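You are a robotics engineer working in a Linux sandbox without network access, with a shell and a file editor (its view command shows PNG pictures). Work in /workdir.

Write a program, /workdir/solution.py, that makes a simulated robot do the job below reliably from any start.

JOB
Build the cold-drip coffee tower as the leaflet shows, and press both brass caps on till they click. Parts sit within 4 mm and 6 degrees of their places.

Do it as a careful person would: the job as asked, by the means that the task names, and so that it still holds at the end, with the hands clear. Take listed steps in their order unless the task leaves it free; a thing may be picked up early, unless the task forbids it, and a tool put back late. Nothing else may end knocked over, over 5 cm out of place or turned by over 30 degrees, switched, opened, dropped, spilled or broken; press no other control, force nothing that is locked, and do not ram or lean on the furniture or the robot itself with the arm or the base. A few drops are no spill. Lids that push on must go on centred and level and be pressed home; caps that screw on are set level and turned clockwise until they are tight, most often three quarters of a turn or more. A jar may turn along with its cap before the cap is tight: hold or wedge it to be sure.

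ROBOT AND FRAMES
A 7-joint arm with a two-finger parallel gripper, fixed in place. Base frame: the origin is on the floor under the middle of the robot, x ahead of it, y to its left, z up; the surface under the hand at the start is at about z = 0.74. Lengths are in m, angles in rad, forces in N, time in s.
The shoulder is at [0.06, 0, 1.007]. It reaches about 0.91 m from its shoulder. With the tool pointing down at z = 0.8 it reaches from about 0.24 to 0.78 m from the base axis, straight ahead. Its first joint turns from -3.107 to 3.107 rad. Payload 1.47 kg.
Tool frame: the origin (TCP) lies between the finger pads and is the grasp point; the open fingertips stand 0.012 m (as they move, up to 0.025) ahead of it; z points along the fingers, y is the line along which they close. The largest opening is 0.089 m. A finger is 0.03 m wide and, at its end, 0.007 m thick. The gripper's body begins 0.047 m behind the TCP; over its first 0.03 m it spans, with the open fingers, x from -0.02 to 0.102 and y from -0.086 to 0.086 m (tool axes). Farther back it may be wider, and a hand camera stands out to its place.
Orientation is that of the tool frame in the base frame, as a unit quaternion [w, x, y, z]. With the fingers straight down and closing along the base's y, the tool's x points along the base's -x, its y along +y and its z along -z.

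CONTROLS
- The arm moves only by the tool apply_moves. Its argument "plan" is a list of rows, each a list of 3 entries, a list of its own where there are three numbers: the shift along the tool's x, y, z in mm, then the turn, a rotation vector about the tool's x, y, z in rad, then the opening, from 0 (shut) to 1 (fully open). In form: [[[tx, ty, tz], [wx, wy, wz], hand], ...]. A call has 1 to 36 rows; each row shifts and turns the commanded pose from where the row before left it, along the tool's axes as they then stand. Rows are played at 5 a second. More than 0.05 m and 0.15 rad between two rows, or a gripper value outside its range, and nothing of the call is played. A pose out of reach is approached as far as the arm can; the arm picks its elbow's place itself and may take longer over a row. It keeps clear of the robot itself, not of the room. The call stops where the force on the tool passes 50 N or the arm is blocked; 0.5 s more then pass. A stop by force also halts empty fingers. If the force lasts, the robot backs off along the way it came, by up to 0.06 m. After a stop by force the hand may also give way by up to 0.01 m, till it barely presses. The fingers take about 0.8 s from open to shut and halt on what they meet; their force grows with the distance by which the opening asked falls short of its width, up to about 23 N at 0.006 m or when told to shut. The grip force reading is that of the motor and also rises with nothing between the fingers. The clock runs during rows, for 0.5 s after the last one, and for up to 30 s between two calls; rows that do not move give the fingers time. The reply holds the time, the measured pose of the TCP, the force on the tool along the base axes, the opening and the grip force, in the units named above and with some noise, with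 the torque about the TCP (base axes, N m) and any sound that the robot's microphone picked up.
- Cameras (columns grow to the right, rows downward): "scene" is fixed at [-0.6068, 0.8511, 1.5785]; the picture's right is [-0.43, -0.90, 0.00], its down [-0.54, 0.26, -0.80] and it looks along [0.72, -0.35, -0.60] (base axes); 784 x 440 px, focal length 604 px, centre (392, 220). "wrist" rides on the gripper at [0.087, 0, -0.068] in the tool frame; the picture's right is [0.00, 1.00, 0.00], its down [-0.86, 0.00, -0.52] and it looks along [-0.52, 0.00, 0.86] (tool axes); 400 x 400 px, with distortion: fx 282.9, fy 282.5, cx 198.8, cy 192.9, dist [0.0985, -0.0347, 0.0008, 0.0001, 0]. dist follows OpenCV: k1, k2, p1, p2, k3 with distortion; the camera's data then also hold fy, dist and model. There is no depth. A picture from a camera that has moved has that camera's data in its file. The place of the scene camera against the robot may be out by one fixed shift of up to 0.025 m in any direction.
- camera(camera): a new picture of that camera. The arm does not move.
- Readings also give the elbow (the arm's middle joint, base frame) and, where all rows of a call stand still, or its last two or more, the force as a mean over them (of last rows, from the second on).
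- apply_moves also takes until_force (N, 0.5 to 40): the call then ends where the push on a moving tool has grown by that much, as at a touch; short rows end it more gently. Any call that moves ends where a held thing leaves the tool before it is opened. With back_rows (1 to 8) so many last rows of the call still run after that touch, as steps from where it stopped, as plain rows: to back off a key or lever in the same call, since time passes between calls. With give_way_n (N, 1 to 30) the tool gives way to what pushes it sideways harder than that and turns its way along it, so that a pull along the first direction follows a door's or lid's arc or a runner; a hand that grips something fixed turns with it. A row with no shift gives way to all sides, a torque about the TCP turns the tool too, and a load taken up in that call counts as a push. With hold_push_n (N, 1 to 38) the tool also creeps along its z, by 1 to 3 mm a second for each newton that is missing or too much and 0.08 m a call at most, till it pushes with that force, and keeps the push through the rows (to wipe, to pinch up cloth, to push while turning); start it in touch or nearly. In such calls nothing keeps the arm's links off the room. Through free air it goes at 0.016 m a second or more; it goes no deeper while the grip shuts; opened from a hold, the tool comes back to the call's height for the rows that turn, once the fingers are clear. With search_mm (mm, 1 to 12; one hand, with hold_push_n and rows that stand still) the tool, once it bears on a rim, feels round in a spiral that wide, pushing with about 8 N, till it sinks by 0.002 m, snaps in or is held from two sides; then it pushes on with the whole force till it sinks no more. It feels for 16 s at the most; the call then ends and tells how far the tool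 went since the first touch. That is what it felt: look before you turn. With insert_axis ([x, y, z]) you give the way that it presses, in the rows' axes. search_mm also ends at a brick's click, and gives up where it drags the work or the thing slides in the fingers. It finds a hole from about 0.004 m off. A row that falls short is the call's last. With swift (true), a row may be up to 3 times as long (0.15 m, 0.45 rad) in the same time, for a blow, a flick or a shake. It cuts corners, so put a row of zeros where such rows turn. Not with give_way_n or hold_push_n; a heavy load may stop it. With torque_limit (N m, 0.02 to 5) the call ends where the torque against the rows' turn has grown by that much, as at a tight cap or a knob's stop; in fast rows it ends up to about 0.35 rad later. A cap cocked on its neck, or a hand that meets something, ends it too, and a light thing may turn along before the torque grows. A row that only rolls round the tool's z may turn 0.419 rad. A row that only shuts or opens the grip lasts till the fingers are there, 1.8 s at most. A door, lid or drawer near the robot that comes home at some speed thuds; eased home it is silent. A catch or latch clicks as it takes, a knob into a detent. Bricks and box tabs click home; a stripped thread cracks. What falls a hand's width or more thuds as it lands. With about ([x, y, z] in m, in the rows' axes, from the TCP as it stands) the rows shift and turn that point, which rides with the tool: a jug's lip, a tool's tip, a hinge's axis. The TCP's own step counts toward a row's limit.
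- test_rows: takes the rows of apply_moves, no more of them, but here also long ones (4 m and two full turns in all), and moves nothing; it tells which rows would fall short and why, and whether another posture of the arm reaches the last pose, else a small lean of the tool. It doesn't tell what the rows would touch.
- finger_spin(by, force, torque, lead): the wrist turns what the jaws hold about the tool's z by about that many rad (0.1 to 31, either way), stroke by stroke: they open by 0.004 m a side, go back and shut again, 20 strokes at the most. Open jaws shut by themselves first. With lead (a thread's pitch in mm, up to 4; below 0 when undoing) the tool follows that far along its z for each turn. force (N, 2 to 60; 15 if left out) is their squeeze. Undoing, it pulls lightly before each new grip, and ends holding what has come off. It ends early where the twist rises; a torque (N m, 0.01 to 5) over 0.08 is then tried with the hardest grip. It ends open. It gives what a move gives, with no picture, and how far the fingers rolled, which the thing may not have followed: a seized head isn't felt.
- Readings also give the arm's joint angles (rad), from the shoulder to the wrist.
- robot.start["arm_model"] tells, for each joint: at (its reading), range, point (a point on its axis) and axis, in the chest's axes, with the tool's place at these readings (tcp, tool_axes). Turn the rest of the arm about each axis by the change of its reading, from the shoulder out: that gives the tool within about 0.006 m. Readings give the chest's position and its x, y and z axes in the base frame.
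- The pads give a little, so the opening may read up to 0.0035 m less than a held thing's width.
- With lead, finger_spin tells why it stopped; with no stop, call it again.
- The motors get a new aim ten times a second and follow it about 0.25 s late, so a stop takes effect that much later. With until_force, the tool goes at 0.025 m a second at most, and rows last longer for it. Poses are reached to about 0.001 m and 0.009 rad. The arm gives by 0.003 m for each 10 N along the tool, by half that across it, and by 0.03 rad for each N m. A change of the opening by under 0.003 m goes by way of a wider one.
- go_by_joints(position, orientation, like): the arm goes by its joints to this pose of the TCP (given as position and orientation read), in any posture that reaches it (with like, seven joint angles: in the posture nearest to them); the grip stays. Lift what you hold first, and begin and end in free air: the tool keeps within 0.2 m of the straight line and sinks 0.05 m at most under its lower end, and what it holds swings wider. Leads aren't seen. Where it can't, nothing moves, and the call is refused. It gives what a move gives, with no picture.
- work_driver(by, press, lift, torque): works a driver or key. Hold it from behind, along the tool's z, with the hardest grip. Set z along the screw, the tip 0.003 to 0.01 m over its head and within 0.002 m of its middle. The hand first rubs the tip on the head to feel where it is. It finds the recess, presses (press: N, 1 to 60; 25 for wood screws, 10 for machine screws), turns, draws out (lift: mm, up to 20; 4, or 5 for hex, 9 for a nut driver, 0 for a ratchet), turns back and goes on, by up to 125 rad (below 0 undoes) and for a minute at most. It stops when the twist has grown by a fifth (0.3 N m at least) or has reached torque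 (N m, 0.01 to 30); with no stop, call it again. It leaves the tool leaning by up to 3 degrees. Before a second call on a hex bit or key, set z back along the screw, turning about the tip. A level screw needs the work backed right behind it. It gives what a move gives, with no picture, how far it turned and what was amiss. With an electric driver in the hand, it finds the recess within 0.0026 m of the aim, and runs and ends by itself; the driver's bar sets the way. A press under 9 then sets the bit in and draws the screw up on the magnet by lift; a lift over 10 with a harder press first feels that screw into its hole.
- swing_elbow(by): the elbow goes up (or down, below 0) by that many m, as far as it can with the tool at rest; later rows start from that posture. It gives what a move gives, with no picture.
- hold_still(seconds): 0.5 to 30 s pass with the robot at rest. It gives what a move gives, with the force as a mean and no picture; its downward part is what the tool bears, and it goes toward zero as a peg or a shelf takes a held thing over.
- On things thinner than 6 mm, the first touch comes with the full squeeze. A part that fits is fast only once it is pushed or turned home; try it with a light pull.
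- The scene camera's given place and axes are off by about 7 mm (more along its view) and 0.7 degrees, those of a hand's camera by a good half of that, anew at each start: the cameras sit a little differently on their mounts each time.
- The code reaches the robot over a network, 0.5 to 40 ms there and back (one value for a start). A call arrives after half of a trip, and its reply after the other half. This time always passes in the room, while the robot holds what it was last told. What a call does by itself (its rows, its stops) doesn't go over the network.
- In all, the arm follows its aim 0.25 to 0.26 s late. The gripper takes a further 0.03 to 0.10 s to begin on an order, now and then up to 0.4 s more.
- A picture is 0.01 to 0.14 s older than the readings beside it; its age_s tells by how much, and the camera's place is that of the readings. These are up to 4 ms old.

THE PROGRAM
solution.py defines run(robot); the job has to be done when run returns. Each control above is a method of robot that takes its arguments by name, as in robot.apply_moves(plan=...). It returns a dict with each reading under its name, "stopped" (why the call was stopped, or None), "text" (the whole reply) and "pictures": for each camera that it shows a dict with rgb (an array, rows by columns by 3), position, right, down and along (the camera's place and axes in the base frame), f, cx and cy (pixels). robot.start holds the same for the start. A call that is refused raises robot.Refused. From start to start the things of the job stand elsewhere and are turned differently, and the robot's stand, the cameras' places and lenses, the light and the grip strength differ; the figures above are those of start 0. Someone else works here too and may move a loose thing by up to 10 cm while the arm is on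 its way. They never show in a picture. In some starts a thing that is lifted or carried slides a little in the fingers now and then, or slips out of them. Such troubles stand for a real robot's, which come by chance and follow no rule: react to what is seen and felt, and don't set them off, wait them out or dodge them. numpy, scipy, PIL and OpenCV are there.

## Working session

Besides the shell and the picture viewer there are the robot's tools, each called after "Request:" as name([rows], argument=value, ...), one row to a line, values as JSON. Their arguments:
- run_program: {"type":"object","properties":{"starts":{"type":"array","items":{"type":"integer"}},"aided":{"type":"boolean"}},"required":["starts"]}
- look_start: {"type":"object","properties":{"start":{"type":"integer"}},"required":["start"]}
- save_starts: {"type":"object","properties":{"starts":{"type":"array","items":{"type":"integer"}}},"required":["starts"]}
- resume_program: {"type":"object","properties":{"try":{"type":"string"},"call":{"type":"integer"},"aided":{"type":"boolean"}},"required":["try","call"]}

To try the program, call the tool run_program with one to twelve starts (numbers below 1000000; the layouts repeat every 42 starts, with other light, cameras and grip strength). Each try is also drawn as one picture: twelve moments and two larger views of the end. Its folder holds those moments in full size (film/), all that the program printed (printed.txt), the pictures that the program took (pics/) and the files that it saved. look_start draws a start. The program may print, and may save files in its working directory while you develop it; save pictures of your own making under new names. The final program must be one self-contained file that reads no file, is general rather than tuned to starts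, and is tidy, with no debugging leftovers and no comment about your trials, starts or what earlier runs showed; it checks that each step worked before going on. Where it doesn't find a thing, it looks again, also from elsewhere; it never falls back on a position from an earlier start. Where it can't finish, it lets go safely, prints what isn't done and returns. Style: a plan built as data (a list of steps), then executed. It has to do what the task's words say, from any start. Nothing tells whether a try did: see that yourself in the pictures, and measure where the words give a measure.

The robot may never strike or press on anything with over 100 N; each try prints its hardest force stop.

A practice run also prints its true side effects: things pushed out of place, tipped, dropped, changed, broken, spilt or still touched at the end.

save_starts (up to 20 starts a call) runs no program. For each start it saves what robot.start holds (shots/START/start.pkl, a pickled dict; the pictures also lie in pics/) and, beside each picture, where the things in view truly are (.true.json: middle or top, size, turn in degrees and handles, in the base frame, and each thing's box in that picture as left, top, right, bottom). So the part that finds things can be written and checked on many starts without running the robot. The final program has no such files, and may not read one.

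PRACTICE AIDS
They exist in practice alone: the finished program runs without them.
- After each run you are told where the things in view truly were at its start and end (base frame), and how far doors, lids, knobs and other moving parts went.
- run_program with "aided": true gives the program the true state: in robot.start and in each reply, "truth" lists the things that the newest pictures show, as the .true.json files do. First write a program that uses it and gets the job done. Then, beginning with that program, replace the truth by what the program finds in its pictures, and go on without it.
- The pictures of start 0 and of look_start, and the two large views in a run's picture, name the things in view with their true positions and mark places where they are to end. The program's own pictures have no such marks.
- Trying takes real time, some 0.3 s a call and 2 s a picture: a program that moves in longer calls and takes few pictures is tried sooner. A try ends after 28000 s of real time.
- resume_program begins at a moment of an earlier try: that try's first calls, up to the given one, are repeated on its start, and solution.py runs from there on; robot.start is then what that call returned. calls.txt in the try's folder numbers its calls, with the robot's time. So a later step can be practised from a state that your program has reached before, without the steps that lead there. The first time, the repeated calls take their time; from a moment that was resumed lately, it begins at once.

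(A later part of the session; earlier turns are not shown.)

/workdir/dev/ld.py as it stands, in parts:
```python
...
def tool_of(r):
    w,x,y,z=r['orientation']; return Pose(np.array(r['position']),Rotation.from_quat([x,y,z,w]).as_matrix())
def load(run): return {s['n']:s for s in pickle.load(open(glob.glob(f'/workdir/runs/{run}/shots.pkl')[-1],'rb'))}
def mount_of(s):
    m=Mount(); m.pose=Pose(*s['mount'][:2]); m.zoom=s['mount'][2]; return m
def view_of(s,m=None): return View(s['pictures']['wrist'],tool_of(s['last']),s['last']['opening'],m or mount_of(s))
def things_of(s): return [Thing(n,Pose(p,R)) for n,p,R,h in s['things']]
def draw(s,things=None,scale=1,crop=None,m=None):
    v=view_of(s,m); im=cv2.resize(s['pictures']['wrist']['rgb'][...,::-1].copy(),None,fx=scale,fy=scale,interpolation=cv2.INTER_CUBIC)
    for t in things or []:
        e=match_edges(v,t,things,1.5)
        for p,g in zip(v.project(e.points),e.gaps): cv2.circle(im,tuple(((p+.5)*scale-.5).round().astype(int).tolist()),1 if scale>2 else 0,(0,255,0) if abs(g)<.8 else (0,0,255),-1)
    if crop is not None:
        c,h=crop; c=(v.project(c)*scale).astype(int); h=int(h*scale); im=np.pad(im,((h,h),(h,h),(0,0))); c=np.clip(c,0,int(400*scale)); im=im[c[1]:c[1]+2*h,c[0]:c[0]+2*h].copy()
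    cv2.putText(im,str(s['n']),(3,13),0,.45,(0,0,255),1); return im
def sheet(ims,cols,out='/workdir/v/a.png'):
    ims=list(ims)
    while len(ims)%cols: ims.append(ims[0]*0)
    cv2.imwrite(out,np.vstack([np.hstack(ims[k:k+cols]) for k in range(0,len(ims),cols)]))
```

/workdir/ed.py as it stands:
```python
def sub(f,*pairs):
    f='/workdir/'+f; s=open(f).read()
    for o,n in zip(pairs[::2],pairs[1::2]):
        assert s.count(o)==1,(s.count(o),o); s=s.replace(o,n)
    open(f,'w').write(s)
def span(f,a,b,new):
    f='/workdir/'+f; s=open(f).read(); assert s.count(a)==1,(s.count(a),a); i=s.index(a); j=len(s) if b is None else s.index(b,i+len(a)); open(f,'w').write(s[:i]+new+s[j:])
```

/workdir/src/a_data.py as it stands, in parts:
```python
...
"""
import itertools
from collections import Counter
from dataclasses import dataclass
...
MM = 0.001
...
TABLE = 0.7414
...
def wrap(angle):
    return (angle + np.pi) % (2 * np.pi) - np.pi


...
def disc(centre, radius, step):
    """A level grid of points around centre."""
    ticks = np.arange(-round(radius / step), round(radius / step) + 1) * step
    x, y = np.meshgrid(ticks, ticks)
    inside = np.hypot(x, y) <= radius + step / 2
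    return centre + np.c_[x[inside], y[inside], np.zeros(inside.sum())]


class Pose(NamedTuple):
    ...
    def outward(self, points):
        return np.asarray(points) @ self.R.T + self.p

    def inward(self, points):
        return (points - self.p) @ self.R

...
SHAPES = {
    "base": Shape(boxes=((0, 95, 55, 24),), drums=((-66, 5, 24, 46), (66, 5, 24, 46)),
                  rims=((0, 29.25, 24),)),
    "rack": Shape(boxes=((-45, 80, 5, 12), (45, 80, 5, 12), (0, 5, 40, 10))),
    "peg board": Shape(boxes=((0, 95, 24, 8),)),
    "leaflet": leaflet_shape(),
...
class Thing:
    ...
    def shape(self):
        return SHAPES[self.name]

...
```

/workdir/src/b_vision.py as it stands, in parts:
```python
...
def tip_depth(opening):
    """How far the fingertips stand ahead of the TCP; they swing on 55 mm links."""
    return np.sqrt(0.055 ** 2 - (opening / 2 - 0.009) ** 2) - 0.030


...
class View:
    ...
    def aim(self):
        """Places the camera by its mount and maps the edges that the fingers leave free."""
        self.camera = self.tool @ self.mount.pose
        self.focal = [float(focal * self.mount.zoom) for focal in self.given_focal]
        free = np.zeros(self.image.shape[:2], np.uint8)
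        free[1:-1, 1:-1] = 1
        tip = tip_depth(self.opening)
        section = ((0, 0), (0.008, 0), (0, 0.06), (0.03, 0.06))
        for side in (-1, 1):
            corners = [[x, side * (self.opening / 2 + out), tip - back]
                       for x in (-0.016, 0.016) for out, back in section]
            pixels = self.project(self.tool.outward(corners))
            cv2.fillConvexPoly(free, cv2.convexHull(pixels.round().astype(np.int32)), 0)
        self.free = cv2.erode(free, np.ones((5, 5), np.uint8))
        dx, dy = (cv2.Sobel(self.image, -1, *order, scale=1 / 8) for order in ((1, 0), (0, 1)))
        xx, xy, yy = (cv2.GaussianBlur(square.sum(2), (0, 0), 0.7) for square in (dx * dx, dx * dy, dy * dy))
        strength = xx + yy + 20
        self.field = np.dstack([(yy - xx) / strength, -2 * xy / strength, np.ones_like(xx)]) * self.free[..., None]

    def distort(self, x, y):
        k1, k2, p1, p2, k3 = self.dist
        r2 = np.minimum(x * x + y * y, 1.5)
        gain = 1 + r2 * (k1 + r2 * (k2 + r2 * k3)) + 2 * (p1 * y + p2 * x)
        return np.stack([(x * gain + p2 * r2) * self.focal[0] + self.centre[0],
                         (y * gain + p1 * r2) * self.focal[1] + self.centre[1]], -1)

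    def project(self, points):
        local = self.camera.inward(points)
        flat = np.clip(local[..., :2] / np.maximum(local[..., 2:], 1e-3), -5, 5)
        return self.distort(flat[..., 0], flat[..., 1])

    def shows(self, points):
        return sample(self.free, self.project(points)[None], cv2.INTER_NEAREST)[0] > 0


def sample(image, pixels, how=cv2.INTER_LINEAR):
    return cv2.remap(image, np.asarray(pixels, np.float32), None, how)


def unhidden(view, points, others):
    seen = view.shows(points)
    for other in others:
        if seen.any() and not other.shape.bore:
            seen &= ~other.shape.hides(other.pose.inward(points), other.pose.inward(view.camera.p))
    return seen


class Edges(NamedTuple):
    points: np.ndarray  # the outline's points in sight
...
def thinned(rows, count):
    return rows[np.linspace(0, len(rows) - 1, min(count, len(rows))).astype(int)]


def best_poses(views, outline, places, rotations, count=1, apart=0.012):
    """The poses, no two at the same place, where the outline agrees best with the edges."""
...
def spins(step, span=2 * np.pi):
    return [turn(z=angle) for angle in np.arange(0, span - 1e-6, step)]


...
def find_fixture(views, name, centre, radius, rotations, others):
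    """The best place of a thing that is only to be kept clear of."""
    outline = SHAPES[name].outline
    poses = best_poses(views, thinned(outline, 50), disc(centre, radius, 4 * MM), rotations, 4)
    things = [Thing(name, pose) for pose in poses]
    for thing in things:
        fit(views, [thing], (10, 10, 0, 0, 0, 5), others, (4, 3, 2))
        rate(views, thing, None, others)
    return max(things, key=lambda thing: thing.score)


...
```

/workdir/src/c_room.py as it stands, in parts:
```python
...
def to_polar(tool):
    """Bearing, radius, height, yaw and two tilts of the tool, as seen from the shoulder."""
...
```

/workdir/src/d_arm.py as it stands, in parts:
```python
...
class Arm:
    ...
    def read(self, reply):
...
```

```bash
cd /workdir && awk '/== fit mesh filter/{f=1} f' runs/012_start11/log.txt | head -120 | grep -v " look " | cut -c1-230
```

```text
 199.7 == fit mesh filter 0
 199.7     TAKE mesh filter cost 1.2/0.0 [ 0.   0.  43.9] [0. 0.] w 25 spare 104 yaw -0.1
 203.4 #116 travel<pick<fit n=10 p=[215.4 311.5 841.2] err=[ 0.7 -3.1  0.1] 0.2d F=[ 0.   0.1 -0.2] w=88.6/89    
 203.4     fit sight mesh filter moved [-0.5  0.2  0. ] [-0.1  0.   0. ] s=0.46/0.83 tilt 0.1 dT=[-0.6  0.   0.4] tiltT=0
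 204.9 #118 pick<fit<build n=2 p=[215.4 311.5 841.2] err=[ 0.5 -2.2  0.1] 0.1d F=[ 0.1 -0.  -0.3] w=25.1/25    
 207.8 #119 pick<fit<build n=12 p=[215.2 315.6 789. ] err=[ 0.8  0.5 -0.3] 0.3d F=[-0.8 -0.7  0.2] w=25.1/25 {'until_force': 4}   
 207.8     fit sight mesh filter moved [-0.3 -0.4  0. ] [-0.1  0.1 -0. ] s=0.58/1.42 tilt 0.1 dT=[-0.9 -0.3  0.4] tiltT=0
 208.8 #121 pick<fit<build n=2 p=[214.7 314.5 786.9] err=[1.1 0.2 1.3] 0.2d F=[ 0.5  0.  -0.4] w=25.1/25 {'until_force': 4}   
 210.1 #122 pick<fit<build n=2 p=[214.7 314.6 786.5] err=[1.1 0.3 0.9] 0.2d F=[ 0.  -0.3 -0. ] w=12.9/0    
 211.4 #123 pick<fit<build n=4 p=[214.8 315.2 820.4] err=[ 1.2  0.9 -0.2] 0.2d F=[-0.2 -0.8 -0.4] w=12.9/0    
 215.0 #124 travel<seat_held<fit n=15 p=[324.  477.8 966.3] err=[-0.2 -0.  -0.2] 0.3d F=[ 0.6 -0.3 -0.6] w=12.9/0    
 215.0     HELD mesh filter moved [ 2.3 -0.  -1.4] [ 0.1  5.2 -0. ] s=0.67/0.49 tilt 5.0 dT=[0.3 0.4 0.6] tiltT=0
 215.0     fit follow_tower base moved [ 0.3 -0.1 -0. ] [ 0.  -0.  -0.1] s=0.84/0.45 tilt 0.0 dT=[-1.   0.   0.4] tiltT=0
 216.4 #126 lower<seat_held<fit n=3 p=[325.  479.2 953.8] err=[-0.2  0.   0.7] 0.4d F=[0.5 1.  0.1] w=12.9/0 {'until_force': 5}   
 217.3 #127 lower<seat_held<fit n=2 p=[326.1 479.  949.1] err=[ 0.6 -0.1 -0.3] 0.3d F=[ 0.1 -0.2 -0.8] w=12.9/0 {'until_force': 5}   
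 218.3 #128 lower<seat_held<fit n=2 p=[326. 479. 947.] err=[ 1.4 -0.3 -0.4] 0.1d F=[ 1.2 -0.1 -0.6] w=12.9/0 {'until_force': 5}   
 222.8 #129 lower<seat_held<fit n=22 p=[324.9 480.4 914.9] err=[ 1.1  1.  10.4] 0.5d F=[-0.7  0.4  1.4] w=12.9/0 {'until_force': 5} stopped in row 20: TOUCH  
 222.8     LOWER mesh filter True [-0.3  1.2  0.8]
 223.9 #130 let_go<fit<build n=2 p=[323.7 479.8 914.9] err=[-0.3  0.4 -0. ] 0.3d F=[-0.1 -0.   0.1] w=16.8/16    
 225.6 #131 let_go<fit<build n=6 p=[325.  478.7 970.7] err=[ 1.  -0.7  0.8] 0.3d F=[-0.5 -0.1 -0.4] w=16.8/16    
 227.1 #132 let_go<fit<build n=2 p=[324.9 478.5 971. ] err=[ 0.6 -0.7  0.9] 0.2d F=[ 0.1  0.1 -0. ] w=88.5/89    
 227.1     fit check_seat mesh filter moved [0.  0.3 0. ] [ 0. -0. -0.] s=0.31/0.80 tilt 0.0 dT=[ 2.4 -2.1  0.4] tiltT=0
 230.4 #134 travel<check_seat<fit n=13 p=[324.1 480.7 989.7] err=[-0.2  1.5 -0.4] 0.2d F=[-0.2 -0.2 -0.2] w=88.5/89    
 230.4     fit check_seat mesh filter moved [0.1 0.2 0. ] [ 0.  0. -0.] s=0.34/1.62 tilt 0.0 dT=[ 2.4 -2.2  0.4] tiltT=0
 230.4 TROUBLE the mesh filter is not on its seat
 232.2 #136 recover<build n=5 p=[ 323.5  479.4 1031.4] err=[-0.7 -0.2  1.4] 0.3d F=[-0.5 -0.1  1. ] w=88.5/89    
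 233.9 #137 travel<look_from_above<look_about n=6 p=[340.  465.7 995.5] err=[0.4 0.9 1.1] 0.3d F=[0.3 0.4 0. ] w=88.5/89    
 237.2 #139 travel<look_from_above<look_about n=14 p=[316.1 460.3 993. ] err=[ 1.2 -0.2 -1.4] 0.2d F=[-0.2  0.1 -0.3] w=88.5/89    
 240.8 #141 travel<look_from_above<look_about n=15 p=[302.6 481.  993.3] err=[ 0.7 -1.  -1.1] 0.4d F=[-0.  -0.2  0.2] w=88.5/89    
 240.8     fit follow_tower base moved [-0.3 -0.1  0. ] [ 0.  -0.  -0.1] s=0.57/1.49 tilt 0.0 dT=[ 7.2 -9.3  0.4] tiltT=0
 246.3 #143 travel<look_from_above<look_round n=17 p=[ 483.3  346.3 1080.1] err=[1.1 0.2 0.1] 0.3d F=[-0.1 -0.1  0.3] w=88.5/89    
 249.6 #145 travel<look_from_above<look_round n=14 p=[ 446.3  206.3 1080.6] err=[ 0.9 -0.2  0.6] 0.1d F=[ 0.2 -0.1 -0.1] w=88.5/89    
 252.6 #147 travel<look_from_above<look_round n=12 p=[ 540.8  313.6 1078.8] err=[-1.2 -0.3 -1.2] 0.2d F=[-0.2  0.4  0.1] w=88.5/89    
 255.1 #149 travel<look_from_above<look_round n=10 p=[ 457.2  361.9 1082.5] err=[ 1.3 -0.5  2.5] 0.1d F=[-0.1  0.1  0.1] w=88.5/89    
 257.1 #151 travel<look_from_above<look_round n=7 p=[ 274.9  371.4 1079.6] err=[-2.  -0.9 -0.4] 0.2d F=[-0.5 -0.  -0.1] w=88.5/89    
 262.6 #153 travel<look_from_above<look_round n=25 p=[  73.   484.7 1082.2] err=[-0.   1.4  2.2] 0.3d F=[-0.   0.   0.3] w=88.5/89    
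 266.2 #155 travel<look_from_above<look_round n=15 p=[  62.1  444.3 1080.9] err=[ 0.6 -0.6  0.9] 0.2d F=[ 0.2 -0.1  0.1] w=88.5/89    
 269.4 #157 travel<look_from_above<look_round n=13 p=[ 171.   524.1 1081.5] err=[ 1.3 -0.1  1.5] 0.3d F=[0.2 0.1 0. ] w=88.5/89    
 269.4 == fit grounds cup 0
 273.5 #159 travel<look_from_above<look_about n=14 p=[345.6 451.8 979.5] err=[-1.7 -0.4 -0.5] 0.2d F=[ 0.3 -0.3 -0.3] w=88.5/89    
 276.9 #161 travel<look_from_above<look_about n=14 p=[320.1 448.  979.8] err=[-0.6 -0.3 -0.2] 0.2d F=[-0.2  0.1 -0.2] w=88.5/89    
 280.4 #163 travel<look_from_above<look_about n=15 p=[307.  471.3 979.8] err=[-0.5 -0.4 -0.2] 0.2d F=[ 0.1 -0.4  0.3] w=88.5/89    
 282.6 #165 travel<look_from_above<look_about n=7 p=[207.  299.6 979.1] err=[-0.5  1.1 -0.9] 0.1d F=[-0.1 -0.5  0. ] w=88.5/89    
 286.1 #167 travel<look_from_above<look_about n=15 p=[220.2 273.9 980.4] err=[-0.5 -1.2  0.4] 0.3d F=[-0.1  0.2 -0. ] w=88.5/89    
 289.7 #169 travel<look_from_above<look_about n=15 p=[248.3 279.2 979.2] err=[ 1.   0.2 -0.8] 0.2d F=[-0.2  0.1  0.4] w=88.5/89    
 292.2 #171 travel<look_from_above<look_about n=9 p=[ 87.5 442.1 983.7] err=[-0.8 -0.3  3.7] 0.3d F=[-0.3  0.2  0. ] w=88.5/89    
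 295.8 #173 travel<look_from_above<look_about n=15 p=[ 67.4 425.5 978.7] err=[ 0.4 -0.5 -1.3] 0.1d F=[-0.   0.   0.3] w=88.5/89    
 299.3 #175 travel<look_from_above<look_about n=15 p=[ 44.3 440.5 979. ] err=[ 0.3  0.6 -1. ] 0.4d F=[ 0.2  0.1 -0.1] w=88.5/89    
 301.9 #177 travel<look_from_above<look_about n=9 p=[129.7 655.6 980.1] err=[-2.3 -1.4  0.1] 0.2d F=[0.  0.2 0.2] w=88.5/89    
 305.2 #179 travel<look_from_above<look_about n=14 p=[154.7 640.1 979.6] err=[ 1.7 -0.1 -0.4] 0.3d F=[-0.3 -0.3  0.1] w=88.5/89    
 308.6 #181 travel<look_from_above<look_about n=14 p=[177.1 653.9 979.1] err=[ 0.9  0.2 -0.9] 0.2d F=[ 0.1 -0.2 -0.2] w=88.5/89    
 311.1 #183 travel<look_from_above<look_about n=9 p=[425.7 591.6 981.7] err=[-1.6  0.9  1.7] 0.2d F=[ 0.4 -0.3  0.1] w=88.5/89    
 314.5 #185 travel<look_from_above<look_about n=14 p=[401.5 587.5 979.1] err=[ 0.7  0.7 -0.9] 0.1d F=[0.  0.1 0. ] w=88.5/89    
 317.9 #187 travel<look_from_above<look_about n=14 p=[386.5 610.2 978.8] err=[-1.  -0.  -1.2] 0.1d F=[ 0.2 -0.   0.2] w=88.5/89    
 320.4 #189 travel<look_from_above<look_about n=9 p=[567.2 421.8 979.4] err=[ 0.8 -2.8 -0.6] 0.1d F=[ 0.4 -0.2 -0.1] w=88.5/89    
 323.8 #191 travel<look_from_above<look_about n=14 p=[571.6 399.  980. ] err=[1.6 1.  0. ] 0.1d F=[0.3 0.  0. ] w=88.5/89    
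 327.1 #193 travel<look_from_above<look_about n=14 p=[596.  392.2 980.8] err=[-0.2  0.5  0.8] 0.1d F=[-0.1 -0.1  0.4] w=88.5/89    
 329.7 #195 travel<look_from_above<look_about n=9 p=[450.4 208.6 978.2] err=[-1.8  2.  -1.8] 0.2d F=[-0.2  0.  -0.2] w=88.5/89    
 333.3 #197 travel<look_from_above<look_about n=15 p=[426.9 215.9 980.1] err=[-0.2 -0.3  0.1] 0.1d F=[-0.7 -0.1 -0. ] w=88.5/89    
 336.8 #199 travel<look_from_above<look_about n=15 p=[427.6 242.8 980.5] err=[ 0.6 -0.3  0.5] 0.3d F=[-0.1  0.1  0.1] w=88.5/89    
 339.2 #201 travel<look_from_above<look_about n=8 p=[633.5 192.4 980.4] err=[4.4 1.6 0.4] 0.3d F=[0.9 0.4 0.5] w=88.5/89    
 342.6 #203 travel<look_from_above<look_about n=14 p=[622.3 164.2 979.3] err=[-0.3 -0.5 -0.7] 0.3d F=[0.3 0.3 0.3] w=88.5/89    
 345.9 #205 travel<look_from_above<look_about n=14 p=[644.7 148.5 980.8] err=[ 0.1 -0.7  0.8] 0.2d F=[ 0.4  0.2 -0.4] w=88.5/89    
 351.7 #207 travel<look_from_above<look_about n=25 p=[-57.8 589.8 978.7] err=[ 1.  -1.7 -1.3] 0.3d F=[-0.3 -0.3  0.2] w=88.5/89    
 355.1 #209 travel<look_from_above<look_about n=14 p=[-75.9 569.6 980.4] err=[-0.5 -0.8  0.4] 0.2d F=[ 0.2 -0.1 -0.1] w=88.5/89    
 358.7 #211 travel<look_from_above<look_about n=14 p=[-101.9  577.7  980.1] err=[-0.8 -0.5  0.1] 0.4d F=[-0.2 -0.1  0.1] w=88.5/89    
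 358.7     TAKE mesh filter cost 0.1/0.0 [ 0.   0.  43.9] [0. 0.] w 25 spare 151 yaw -0.0
 362.7 #213 travel<pick<fetch_early n=14 p=[321.5 478.9 969.7] err=[-0.5 -1.3 -0.9] 0.2d F=[-0.1  0.   0.2] w=88.5/89    
 362.7     fit sight mesh filter moved [-0.1  0.2 -0. ] [ 0.  0. -0.] s=0.75/0.81 tilt 0.5 dT=[0.  0.1 1.6] tiltT=0
 364.3 #215 pick<fetch_early<fit n=2 p=[321.7 478.8 969.8] err=[-0.2 -1.  -0.5] 0.2d F=[ 0.  -0.1 -0.2] w=24.6/25    
 367.2 #216 pick<fetch_early<fit n=12 p=[322.3 480.4 920.3] err=[0.3 0.  0.7] 0.2d F=[ 0.6 -0.1 -0.9] w=24.6/25 {'until_force': 4}   
 367.2     fit sight mesh filter moved [-0.1  0.2 -0. ] [-0. -0.  0.] s=0.59/1.41 tilt 0.6 dT=[-0.  -0.7  0.6] tiltT=0
 368.6 #218 pick<fetch_early<fit n=3 p=[322.4 481.  919.1] err=[0.8 0.4 4.1] 0.1d F=[0.6 0.  0.8] w=24.6/25 {'until_force': 4} stopped in row 3: TOUCH  
 368.6 TROUBLE the fingers met something beside the mesh filter
 370.1 #219 recover<build n=5 p=[321.6 479.6 958.3] err=[-0.4 -0.8 -0.8] 0.1d F=[ 0.4 -0.4  0.3] w=24.6/25    
```

```bash
cd /workdir && cat show.py dev/ld.py ed.py; python show.py 012_start4 3 1.3 1 2 26 31 33 35 40; grep -n "REFUSED" -B6 runs/012_start11/log.txt | head -30 | cut -c1-220
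```

```text
exec(open('/workdir/dev/ld.py').read())
# show.py run cols scale overlay(0/1) n...
S=load(sys.argv[1]); sheet([draw(S[int(n)],things_of(S[int(n)]) if int(sys.argv[4]) else None,float(sys.argv[3])) for n in sys.argv[5:]],int(sys.argv[2]))
import sys,pickle,time,glob,json,os
exec(''.join(open(f).read() for f in sorted(glob.glob('/workdir/src/*.py'))))
np.set_printoptions(suppress=True,linewidth=200,precision=2)
NAME={'tower base':'base','coffee beaker':'beaker','brass dripper':'dripper'}
def tool_of(r):
    w,x,y,z=r['orientation']; return Pose(np.array(r['position']),Rotation.from_quat([x,y,z,w]).as_matrix())
def load(run): return {s['n']:s for s in pickle.load(open(glob.glob(f'/workdir/runs/{run}/shots.pkl')[-1],'rb'))}
def mount_of(s):
    m=Mount(); m.pose=Pose(*s['mount'][:2]); m.zoom=s['mount'][2]; return m
def view_of(s,m=None): return View(s['pictures']['wrist'],tool_of(s['last']),s['last']['opening'],m or mount_of(s))
def things_of(s): return [Thing(n,Pose(p,R)) for n,p,R,h in s['things']]
def draw(s,things=None,scale=1,crop=None,m=None):
    v=view_of(s,m); im=cv2.resize(s['pictures']['wrist']['rgb'][...,::-1].copy(),None,fx=scale,fy=scale,interpolation=cv2.INTER_CUBIC)
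    for t in things or []:
        e=match_edges(v,t,things,1.5)
        for p,g in zip(v.project(e.points),e.gaps): cv2.circle(im,tuple(((p+.5)*scale-.5).round().astype(int).tolist()),1 if scale>2 else 0,(0,255,0) if abs(g)<.8 else (0,0,255),-1)
    if crop is not None:
        c,h=crop; c=(v.project(c)*scale).astype(int); h=int(h*scale); im=np.pad(im,((h,h),(h,h),(0,0))); c=np.clip(c,0,int(400*scale)); im=im[c[1]:c[1]+2*h,c[0]:c[0]+2*h].copy()
    cv2.putText(im,str(s['n']),(3,13),0,.45,(0,0,255),1); return im
def sheet(ims,cols,out='/workdir/v/a.png'):
    ims=list(ims)
    while len(ims)%cols: ims.append(ims[0]*0)
    cv2.imwrite(out,np.vstack([np.hstack(ims[k:k+cols]) for k in range(0,len(ims),cols)]))
def sub(f,*pairs):
    f='/workdir/'+f; s=open(f).read()
    for o,n in zip(pairs[::2],pairs[1::2]):
        assert s.count(o)==1,(s.count(o),o); s=s.replace(o,n)
    open(f,'w').write(s)
def span(f,a,b,new):
    f='/workdir/'+f; s=open(f).read(); assert s.count(a)==1,(s.count(a),a); i=s.index(a); j=len(s) if b is None else s.index(b,i+len(a)); open(f,'w').write(s[:i]+new+s[j:])
456- 625.3 #369 travel<look_from_above<look_about n=14 p=[622.8 230.7 980.8] err=[-0.3 -0.3  0.8] 0.2d F=[-0.2 -0.3  0.2] w=88.3/89    
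457- 625.3 #370 look look_from_above<look_about<look_everywhere
458- 627.2 #371 travel<look_from_above<look_about n=25 p=[527.  386.5 981.6] err=[ 653.7 -192.8    1.6] 68.2d F=[0.1 0.5 0.4] w=88.3/89    
459- 627.2 #372 look look_from_above<look_about<look_everywhere
460- 628.0 #373 travel<look_from_above<look_about n=26 p=[524.3 388.6 981.9] err=[ 625.  -183.9    1.9] 136.5d F=[-0.3 -0.6  0. ] w=88.3/89    
461- 628.0 #374 look look_from_above<look_about<look_everywhere
462: 628.9 REFUSED apply_moves row 1 steps farther than a row can; nothing moved
--
533- 741.5 #446 travel<look_from_above<look_about n=14 p=[623.1 231.4 981.3] err=[0.  0.4 1.3] 0.1d F=[ 0.1  0.1 -0.2] w=88.3/89    
534- 741.5 #447 look look_from_above<look_about<look_everywhere
535- 743.3 #448 travel<look_from_above<look_about n=25 p=[531.4 384.4 983.5] err=[ 658.1 -194.9    3.5] 68.8d F=[-0.5 -0.3 -0.5] w=88.3/89    
536- 743.3 #449 look look_from_above<look_about<look_everywhere
537- 744.1 #450 travel<look_from_above<look_about n=26 p=[529.1 386.8 983.1] err=[ 629.8 -185.7    3.1] 136.6d F=[0.9 0.6 0. ] w=88.3/89    
538- 744.1 #451 look look_from_above<look_about<look_everywhere
539: 744.9 REFUSED apply_moves row 1 steps farther than a row can; nothing moved
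--
610- 857.1 #523 travel<look_from_above<look_about n=15 p=[623.4 231.2 980.3] err=[0.3 0.2 0.3] 0.2d F=[-0.1 -0.3 -0.3] w=88.7/89    
611- 857.1 #524 look look_from_above<look_about<look_everywhere
612- 859.1 #525 travel<look_from_above<look_about n=25 p=[536.6 381.4 982.9] err=[ 663.3 -197.9    2.9] 69.2d F=[-0.2 -0.3 -0.1] w=88.7/89    
613- 859.1 #526 look look_from_above<look_about<look_everywhere
614- 860.0 #527 travel<look_from_above<look_about n=26 p=[534.2 383.8 983.6] err=[ 634.9 -188.7    3.6] 137.2d F=[ 0.6  0.7 -0.8] w=88.7/89    
615- 860.0 #528 look look_from_above<look_about<look_everywhere
616: 860.8 REFUSED apply_moves row 1 steps farther than a row can; nothing moved
--
687- 972.8 #600 travel<look_from_above<look_about n=14 p=[623.8 230.6 980.4] err=[ 0.7 -0.4  0.4] 0.1d F=[-0.1 -0.  -0.3] w=88.5/89    
688- 972.8 #601 look look_from_above<look_about<look_everywhere
689- 974.6 #602 travel<look_from_above<look_about n=25 p=[524.3 389.3 982.2] err=[ 651.  -190.     2.2] 68.1d F=[-0.8  0.6 -0.1] w=88.5/89    
690- 974.6 #603 look look_from_above<look_about<look_everywhere
691- 975.4 #604 travel<look_from_above<look_about n=26 p=[522.6 390.3 982.1] err=[ 623.3 -182.2    2.1] 136.3d F=[-0.3  0.5 -0.4] w=88.5/89    
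692- 975.4 #605 look look_from_above<look_about<look_everywhere
```

View /workdir/v/a.png

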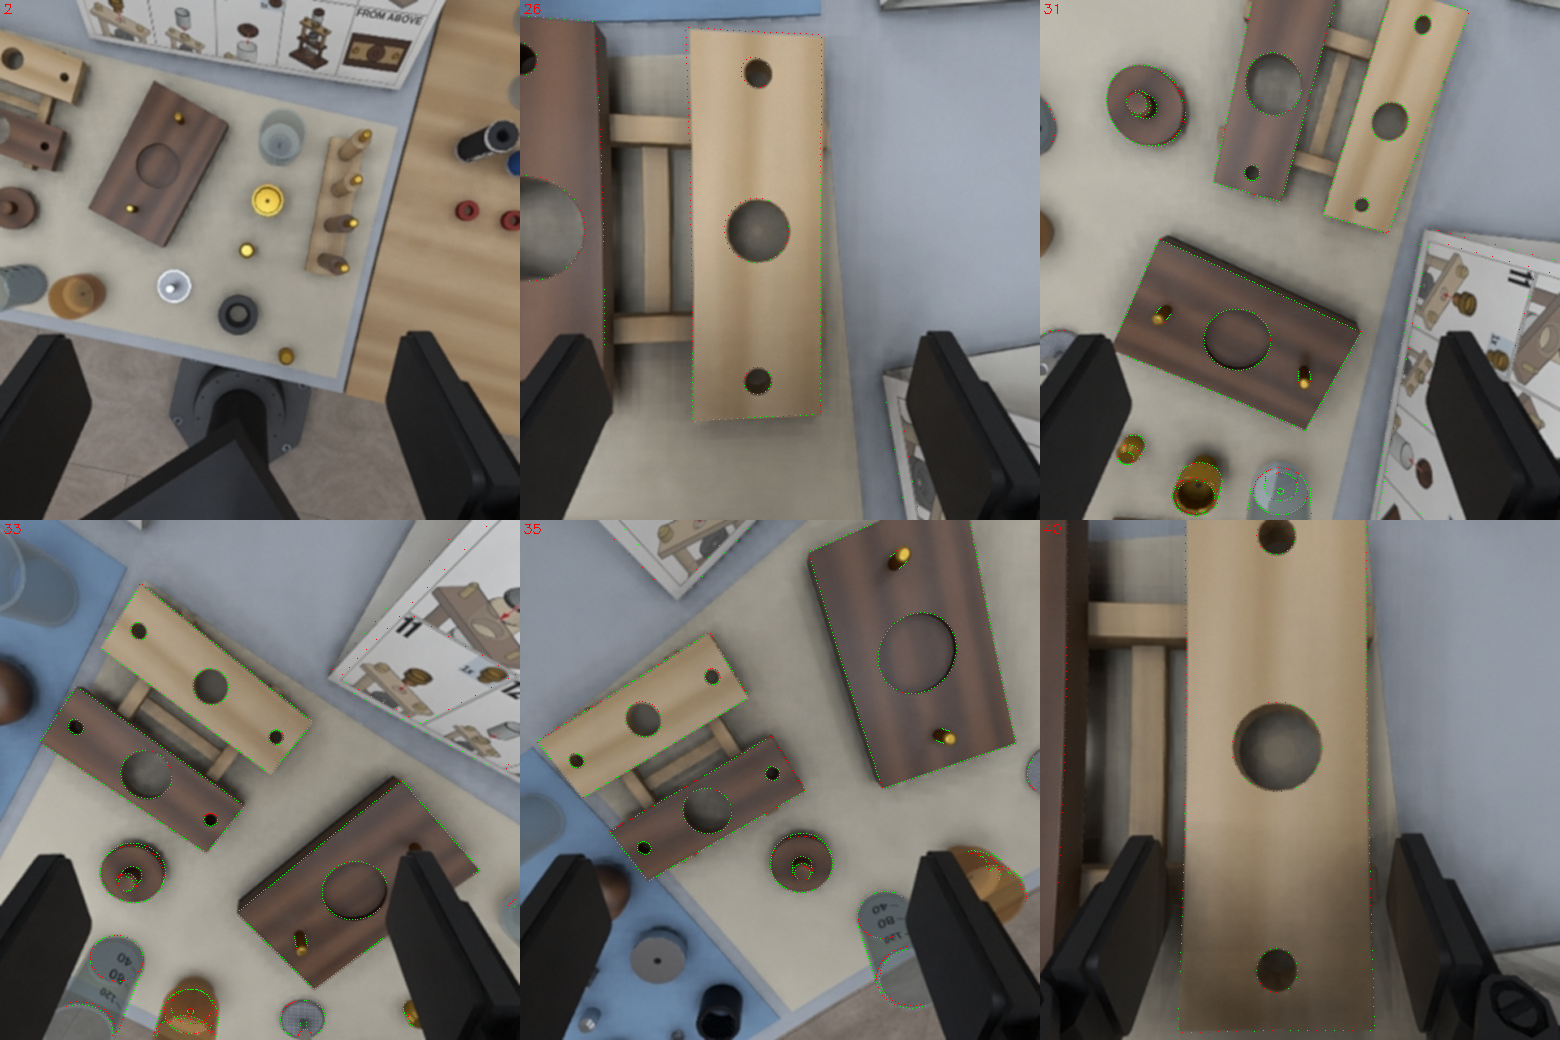

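```bash
cd /workdir && cat > /tmp/j.py <<'E'
exec(open('/workdir/dev/ld.py').read())
S=load('012_start11')
for n,s in S.items():
    if n in (372,374): print(s['last']['text'][:900])
    if n<380 and (n%8<2 or n>360): print(n,np.array(s['last']['joint angles']),s['last']['elbow'],to_polar(tool_of(s['last'])))
import pickle
st=pickle.load(open('shots/11/start.pkl','rb')); print(st['arm_model'])
E
python /tmp/j.py | cut -c1-900
```

```text
8 [ 1.47  0.07  0.04  1.63  0.08  1.5  -2.16] [0.0662, 0.0717, 1.2971] [1.55 0.49 1.08 2.11 0.08 0.05]
16 [ 0.93 -0.26 -0.22  2.04 -0.4   1.26  1.35] [0.0544, -0.0272, 1.3031] [ 0.52  0.44  1.08 -1.05 -0.3  -0.17]
24 [ 0.59  0.42  0.54  1.86 -0.26  0.93 -1.42] [0.1818, 0.1127, 1.2547] [1.07 0.55 0.86 1.6  0.   0.  ]
65 [ 0.46  0.18  0.18  2.23 -0.05  0.74 -0.03] [0.1486, 0.053, 1.2858] [ 0.63  0.47  0.84  0.07 -0.   -0.  ]
81 [ 1.    0.62  0.53  1.67 -0.37  0.95 -0.07] [0.1463, 0.1905, 1.2176] [ 1.43  0.59  0.83  0.31 -0.01  0.  ]
89 [ 0.5   0.3   0.6   1.83 -0.19  1.06 -1.1 ] [0.1565, 0.0881, 1.2709] [ 1.04  0.54  0.93  1.24  0.   -0.01]
97 [ 0.5   0.3   0.6   1.81 -0.19  1.08 -1.1 ] [0.1615, 0.0888, 1.2735] [ 1.03  0.54  0.93  1.23  0.   -0.  ]
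120 [ 0.51 -0.03  0.61  2.68  0.04  0.49  0.04] [0.0717, 0.0415, 1.3005] [ 1.11  0.35  0.79 -0.06 -0.   -0.  ]
144 [ 0.4   0.35  0.42  1.29 -0.2   1.61  2.46] [0.1851, 0.0741, 1.2669] [ 0.69  0.55  1.08 -2.34 -0.07  0.07]
152 [ 0.46 -0.34  0.49  2.05  0.18  1.24 -0.15] [-0.0001, -0.0, 1.2979] [ 1.05  0.43  1.08  0.   -0.   -0.15]
160 [ 0.34  0.18  0.59  1.86  0.22  1.07 -1.42] [0.1419, 0.0594, 1.2869] [ 1.01  0.53  0.98  1.24  0.28 -0.1 ]
168 [ 1.06 -0.8  -0.02  2.75 -0.01  0.9   0.01] [-0.0224, -0.1538, 1.2477] [ 1.04  0.32  0.98  0.    0.   -0.3 ]
176 [ 1.47 -0.15  0.26  2.21 -0.3   1.04  1.51] [0.046, 0.0064, 1.3011] [ 1.61  0.44  0.98 -1.24 -0.29 -0.1 ]
184 [ 0.66  0.88  0.58  0.85 -0.16  1.39 -1.19] [0.241, 0.1775, 1.1595] [ 1.02  0.7   0.98  1.23  0.28 -0.1 ]
192 [ 0.53  0.39  0.16  1.6  -0.08  0.86  0.05] [0.1922, 0.0851, 1.2592] [ 0.66  0.65  0.98  0.   -0.   -0.3 ]
200 [-0.66 -0.55  1.21  2.21  0.27  1.04  1.06] [-0.0189, 0.1263, 1.262] [ 0.58  0.44  0.98 -1.25 -0.28 -0.1 ]
208 [-1.03 -0.44  2.58  1.53  0.56  1.23 -1.6 ] [-0.0034, 0.1563, 1.2543] [ 1.77  0.6   0.98  1.24  0.29 -0.1 ]
217 [-1.51 -0.36  2.5   1.78  0.24  1.07 -0.14] [0.0822, 0.1481, 1.2684] [ 1.07  0.55  0.92 -0.02 -0.01  0.  ]
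225 [-1.47 -0.26  2.29  1.8   0.54  1.17 -1.64] [0.0868, 0.115, 1.2815] [ 1.03  0.54  0.98  1.24  0.29 -0.1 ]
233 [-1.25  0.37  2.46  2.03 -0.27  1.26  0.21] [0.1113, -0.0554, 1.2962] [ 1.07  0.43  1.08  0.01  0.   -0.15]
241 [-1.75 -0.48  2.21  1.26  0.29  1.64  2.15] [0.129, 0.151, 1.2525] [ 0.71  0.55  1.08 -2.34 -0.08  0.07]
249 [-1.72  0.57  2.62  2.5   0.02  1.07 -1.32] [0.0656, -0.1236, 1.279] [ 1.    0.34  0.98  1.27  0.28 -0.09]
257 [-0.71  0.49  2.35  2.43 -0.51  0.82  0.38] [0.1648, -0.0413, 1.2828] [ 1.57  0.43  0.98  0.01  0.   -0.3 ]
265 [ 1.26  0.71  0.54  1.12 -0.65  1.39  1.56] [0.0992, 0.2221, 1.1993] [ 1.48  0.67  0.98 -1.23 -0.29 -0.1 ]
273 [ 0.03  0.86  0.98  1.11 -0.42  1.32 -1.06] [0.3031, 0.0511, 1.1761] [ 0.66  0.67  0.98  1.23  0.28 -0.1 ]
281 [ 0.47 -0.34  0.08  2.44  0.04  0.74 -0.04] [0.0137, -0.0179, 1.2991] [ 0.56  0.43  0.98  0.   -0.   -0.3 ]
289 [ 1.04  0.49 -0.75  1.54  0.04  1.13  1.23] [0.1798, 0.1327, 1.2468] [ 0.35  0.6   0.98 -1.23 -0.28 -0.1 ]
297 [ 1.21  0.27 -0.15  1.69  0.04  1.19 -0.01] [0.1138, 0.1182, 1.2765] [ 1.07  0.55  0.97 -0.02 -0.01  0.01]
304 [ 1.25 -0.03 -0.18  2.14 -0.    0.74 -0.  ] [0.0848, 0.0353, 1.3037] [ 1.07  0.52  0.98  0.    0.   -0.3 ]
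312 [ 1.63  0.1  -0.09  1.58  0.09  1.51 -2.17] [0.0589, 0.081, 1.293] [1.58 0.49 1.08 2.12 0.09 0.05]
320 [ 1.17 -0.25 -0.39  2.01 -0.45  1.28  1.39] [0.0711, -0.0343, 1.3028] [ 0.56  0.45  1.08 -1.06 -0.31 -0.17]
328 [ 1.04  0.19 -0.1   1.81  0.35  1.1  -1.51] [0.1195, 0.0887, 1.2856] [ 1.06  0.55  0.98  1.25  0.29 -0.1 ]
336 [ 0.74 -0.24  0.98  2.18 -0.12  1.02  1.37] [0.0013, 0.0052, 1.3007] [ 1.65  0.45  0.98 -1.25 -0.29 -0.1 ]
344 [ 1.54  0.42 -0.09  1.55  0.05  0.88 -0.04] [0.0717, 0.1647, 1.2541] [ 1.47  0.66  0.98  0.    0.   -0.3 ]
352 [ 0.91  0.94  0.16  0.66  0.16  1.47 -1.31] [0.215, 0.2171, 1.1382] [ 1.07  0.71  0.98  1.24  0.28 -0.1 ]
360 [ 1.41 -0.14 -0.59  2.16 -0.43  1.09  1.62] [0.0867, -0.0032, 1.3049] [ 0.65  0.45  0.98 -1.25 -0.29 -0.09]
362 [ 1.56 -0.52 -0.88  2.4  -0.58  0.85  0.43] [0.1028, -0.115, 1.2794] [ 0.6   0.44  0.98  0.   -0.   -0.3 ]
364 [ 2.01 -0.8  -1.31  2.13 -0.56  1.16 -0.85] [0.1914, -0.1621, 1.221] [ 0.55  0.45  0.98  1.25  0.29 -0.09]
366 [ 2.5  -0.87 -1.81  1.45 -0.6   1.28 -0.92] [0.2762, -0.0985, 1.1833] [ 0.31  0.61  0.98  1.24  0.29 -0.1 ]
368 [ 2.47 -0.45 -1.95  1.82 -0.57  0.9   0.36] [0.2031, -0.0552, 1.2654] [ 0.35  0.59  0.98  0.    0.   -0.3 ]
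370 [ 2.92 -0.62 -2.13  1.46 -0.84  1.39  1.72] [0.2593, -0.0006, 1.2275] [ 0.39  0.61  0.98 -1.23 -0.28 -0.1 ]
time: 627.2
position: [0.527, 0.3865, 0.9816]
orientation: [0.039, 0.953, -0.265, 0.142]
contact_force: [0.1, 0.5, 0.4]
wrist_torque: [0.01, 0.04, -0.01]
opening: 0.0883
gripper_force: 0.1
joint angles: [3.06, -1.04, -1.552, 1.429, -1.33, 1.752, 1.881]
elbow: [0.3169, 0.0323, 1.1557]
out of reach, approached as far as the arm can: row 5 (row 5: joint 1 at its end (1 is at the shoulder); short by 0.015 m and 0.017 rad)
joints allow a turn about the tool's z of: [1.047, -4.887]
chest position: [0.0001, 0.0001, 1.0071]
chest axes: [[1.0, 0.0, 0.0], [0.0, 1.0, 0.0], [0.0, 0.0, 1.0]]
372 [ 3.06 -1.04 -1.55  1.43 -1.33  1.75  1.88] [0.3169, 0.0323, 1.1557] [ 0.69  0.61  0.98 -1.23 -0.28 -0.1 ]
time: 628.0
position: [0.5243, 0.3886, 0.9819]
orientation: [0.038, 0.953, -0.262, 0.146]
contact_force: [-0.3, -0.6, 0.0]
wrist_torque: [0.03, -0.02, -0.02]
opening: 0.0883
gripper_force: 0.2
joint angles: [3.06, -1.037, -1.552, 1.442, -1.33, 1.749, 1.885]
elbow: [0.3154, 0.0319, 1.1571]
out of reach, approached as far as the arm can: row 1 (row 1: joint 1 at its end (1 is at the shoulder); short by 0.026 m and 0.087 rad)
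joints allow a turn about the tool's z of: [1.047, -4.887]
chest position: [0.0, 0.0001, 1.0071]
chest axes: [[1.0, 0.0, 0.0], [0.0, 1.0, 0.0], [0.0, 0.0, 1.0]]
374 [ 3.06 -1.04 -1.55  1.44 -1.33  1.75  1.89] [0.3154, 0.0319, 1.1571] [ 0.7   0.61  0.98 -1.23 -0.28 -0.1 ]
379 [ 3.06 -0.93 -1.62  1.45 -1.21  1.68  1.83] [0.3006, 0.0325, 1.1783] [ 0.72  0.6   1.   -1.21 -0.27 -0.11]
{'at': [1.1877, -0.30264, -0.62937, 2.08549, -0.18274, 1.3076, -2.51327], 'range': [[-3.05433, 3.05433], [-2.02458, 2.05949], [-3.05433, 3.05433], [-0.05236, 3.15905], [-3.05433, 3.05433], [-1.65806, 3.10669], [-3.05433, 3.05433]], 'point': [[0.06, 0.0, 0.0], [0.06, 0.0, 0.0], [0.0273, -0.081, 0.2797], [0.0712, -0.055, 0.2923], [0.363, 0.1396, 0.2768], [0.363, 0.1396, 0.2768], [0.4245, 0.1843, 0.1798]], 'axis': [[0.0, 0.0, 1.0], [-0.9275, 0.3738, 0.0], [-0.1114, -0.2765, 0.9545], [-0.5397, 0.8233, 0.1755], [0.7812, 0.5675, -0.2601], [-0.5878, 0.809, 0.0], [0.0001, 0.0, -1.0]], 'slides': [False, False, False, False, False, False, False], 'tcp': [0.4245, 0.1843, 0.03], 'tool_axes': [[-1.0, 0.0001, -0.0001], [0.0001, 1.0, 0.0], [0.0001, 0.0, -1.0]]}
```

```bash
cd /workdir && cat dev/tsurvey.py; cat > /tmp/r.py <<'E'
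exec(open('/workdir/dev/ld.py').read())
ims=[]
for run in ['012_start4','012_start11','012_start13','012_start6','011_start3','011_start12','011_start22','009_start1']:
    S=load(run); ns=sorted(S); 
    sv=[n for n in ns if 'survey' in S[n]['who']][:9]; after=S[[n for n in ns if 'survey' not in S[n]['who']][0]]
    m=mount_of(after); things=[t for t in things_of(after) if t.name not in('rack','peg board')]
    views=[view_of(S[n],m) for n in sv]
    places=[np.r_[t.pose.p[:2],TABLE] for t in things if 'shelf' in t.name]
    f=find_fixture(views,'rack',np.mean(places,0),.1,spins(np.radians(4),np.pi),things)
    print(run,round(f.score,2),[(t.name,(f.pose.inward(t.pose.p)*1000).round(),round(np.degrees(wrap(t.pose.yaw-f.pose.yaw)))) for t in things if 'shelf' in t.name])
    ims.append(draw(S[sv[1]],things+[f],2,(f.pose.p,95),m))
sheet(ims,4)
E
export OMP_NUM_THREADS=1 OPENBLAS_NUM_THREADS=1; python /tmp/r.py
```

```text
exec(open('/workdir/dev/ld.py').read())
def survey_data(run):
    S=pickle.load(open(f'runs/{run}/shots.pkl','rb'))
    if 'who' not in S[0]: st=S.pop(); T=st['truth']
    else: S=[s for s in S if not s['step']][:9]; T=[t for s in S for t in s['truth'] or []]
    m=Mount(); return [view_of(s,m) for s in S],T,S
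def show(t,T):
    d=min(((t.middle-x['centre'])*1000 for x in T if NAME.get(x['name'],x['name'])==t.name),key=length,default=np.ones(3)*99); return f"{t.score*100:.0f}{'' if length(d)<4 else '~' if length(d)<20 else 'X'}"
if __name__=='__main__':
  for run in sys.argv[1:]:
    V,T,S=survey_data(run); t0=time.time(); c=V[0].camera.p.copy(); c[2]=TABLE
    base=find_upright(V[:1],'base',c,.32,None)[0]; calibrate(V,[base],(16,12,8,6,4,3,2,2)); b=Bench(base)
    b.mat_tint=log_tint(V,base.pose.outward(np.vstack([circle(r,0,40) for r in (.115,.13,.145)])))
    o=[]
    for n in PARTS:
        C=find_upright(V,n,base.pose.p,.45,b.mat_tint,[base]); o.append(''.join(w[:2] for w in n.split())+':'+','.join(show(t,T) for t in C[:1+SHAPES[n].count]))
    print(run[4:],' '.join(o),round(time.time()-t0))
012_start4 0.28 [('pale shelf', array([-11., -71.,  13.]), -2), ('dark shelf', array([-7., 20., 12.]), -2)]
012_start11 0.32 [('pale shelf', array([ 45., -72.,  12.]), 0), ('dark shelf', array([31., 37., 12.]), -33)]
012_start13 0.37 [('dark shelf', array([-19.,  82.,  12.]), 74), ('pale shelf', array([ 87., 109.,  11.]), 97)]
012_start6 0.22 [('pale shelf', array([-41.,  36.,  -0.]), 26), ('dark shelf', array([179., 107.,  12.]), -10)]
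011_start3 0.32 [('pale shelf', array([ 10., -70.,  12.]), 1)]
011_start12 0.25 [('pale shelf', array([ -6., -73.,  12.]), 1)]
011_start22 0.0 []
009_start1 0.26 [('pale shelf', array([103., -68.,  12.]), 6), ('dark shelf', array([93., 24., 12.]), 6)]
numpy/_core/fromnumeric.py:3860: RuntimeWarning: Mean of empty slice.
  return _methods._mean(a, axis=axis, dtype=dtype,
numpy/_core/_methods.py:144: RuntimeWarning: invalid value encountered in scalar divide
  ret = ret.dtype.type(ret / rcount)
<string>:18: RuntimeWarning: invalid value encountered in cast
```

View /workdir/v/a.png

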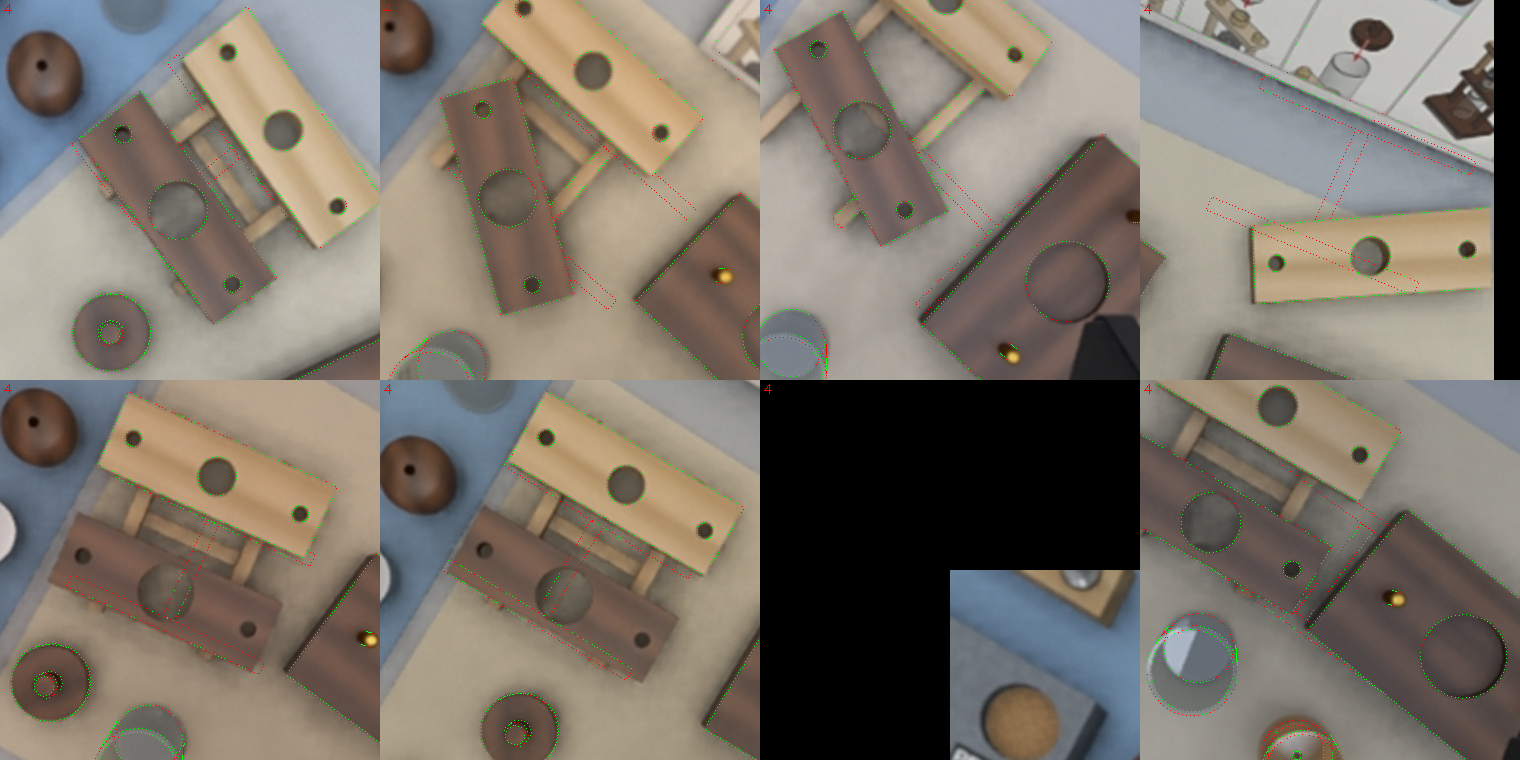

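```bash
cd /workdir && cat > /tmp/e.py <<'E'
from ed import *
sub('src/a_data.py','import itertools\n','import copy\nimport itertools\n')
sub('src/b_vision.py','''    def shows(self, points):
        return sample(self.free, self.project(points)[None], cv2.INTER_NEAREST)[0] > 0
''','''    def shows(self, points):
        return sample(self.free, self.project(points)[None], cv2.INTER_NEAREST)[0] > 0

    def blank(self, solids):
        """Leaves out the parts of the picture that convex solids cover; each is given by points."""
        free = np.ones_like(self.free)
        for points in solids:
            if (self.camera.inward(points)[:, 2] > 0).all():
                cv2.fillConvexPoly(free, cv2.convexHull(self.project(points).round().astype(np.int32)), 0)
        self.free = self.free & cv2.erode(free, np.ones((5, 5), np.uint8))
        self.field = self.field * self.free[..., None]

    def without(self, things):
        view = copy.copy(self)
        view.blank(thing.pose.outward(thing.shape.hull) for thing in things if thing.shape.height)
        return view
''')
span('src/b_vision.py','        free = np.zeros(self.image.shape[:2], np.uint8)','    def distort','''        dx, dy = (cv2.Sobel(self.image, -1, *order, scale=1 / 8) for order in ((1, 0), (0, 1)))
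        xx, xy, yy = (cv2.GaussianBlur(square.sum(2), (0, 0), 0.7) for square in (dx * dx, dx * dy, dy * dy))
        strength = xx + yy + 20
        self.field = np.dstack([(yy - xx) / strength, -2 * xy / strength, np.ones_like(xx)])
        self.free = np.pad(np.ones_like(xx[3:-3, 3:-3], np.uint8), 3)
        section = ((0, 0), (0.008, 0), (0, 0.06), (0.03, 0.06))
        finger = np.array([[x, self.opening / 2 + out, tip_depth(self.opening) - back]
                           for x in (-0.016, 0.016) for out, back in section])
        self.blank(self.tool.outward(finger * [1, side, 1]) for side in (-1, 1))

''')
sub('src/b_vision.py','''    outline = SHAPES[name].outline
    poses = best_poses(views, thinned(outline, 50), disc(centre, radius, 4 * MM), rotations, 4)''','''    outline = SHAPES[name].outline
    views = [view.without(others) for view in views]
    poses = best_poses(views, thinned(outline, 50), disc(centre, radius, 4 * MM), rotations, 4)''')
E
python /tmp/e.py 2>&1 || (cp /tmp/e.py ./e_tmp.py && python e_tmp.py); export OMP_NUM_THREADS=1 OPENBLAS_NUM_THREADS=1; sed -i "s/'011_start22',//; s/np.mean(places,0),.1,/max((t for t in things if 'shelf' in t.name),key=lambda t:t.middle[2]).pose.p*[1,1,0]+UP*TABLE,.1,/" /tmp/r.py; time python /tmp/r.py
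```

```text
012_start4 0.75 [('pale shelf', array([48., -0., 13.]), 90), ('dark shelf', array([-43.,   1.,  12.]), 90)]
012_start11 0.72 [('pale shelf', array([48.,  1., 12.]), 90), ('dark shelf', array([-61., -14.,  12.]), 58)]
012_start13 0.8 [('dark shelf', array([-15.,  -8.,  12.]), 74), ('pale shelf', array([91., 18., 11.]), 97)]
012_start6 0.74 [('pale shelf', array([ 123., -234.,   -0.]), 120), ('dark shelf', array([ 37., -19.,  12.]), 84)]
011_start3 0.28 [('pale shelf', array([-48., -14.,  12.]), -4)]
011_start12 0.46 [('pale shelf', array([48., 66., 12.]), 0)]
009_start1 0.75 [('pale shelf', array([48.,  0., 12.]), 90), ('dark shelf', array([-44.,   0.,  12.]), 90)]
real	0m8.019s
user	0m8.826s
sys	0m0.534s
```

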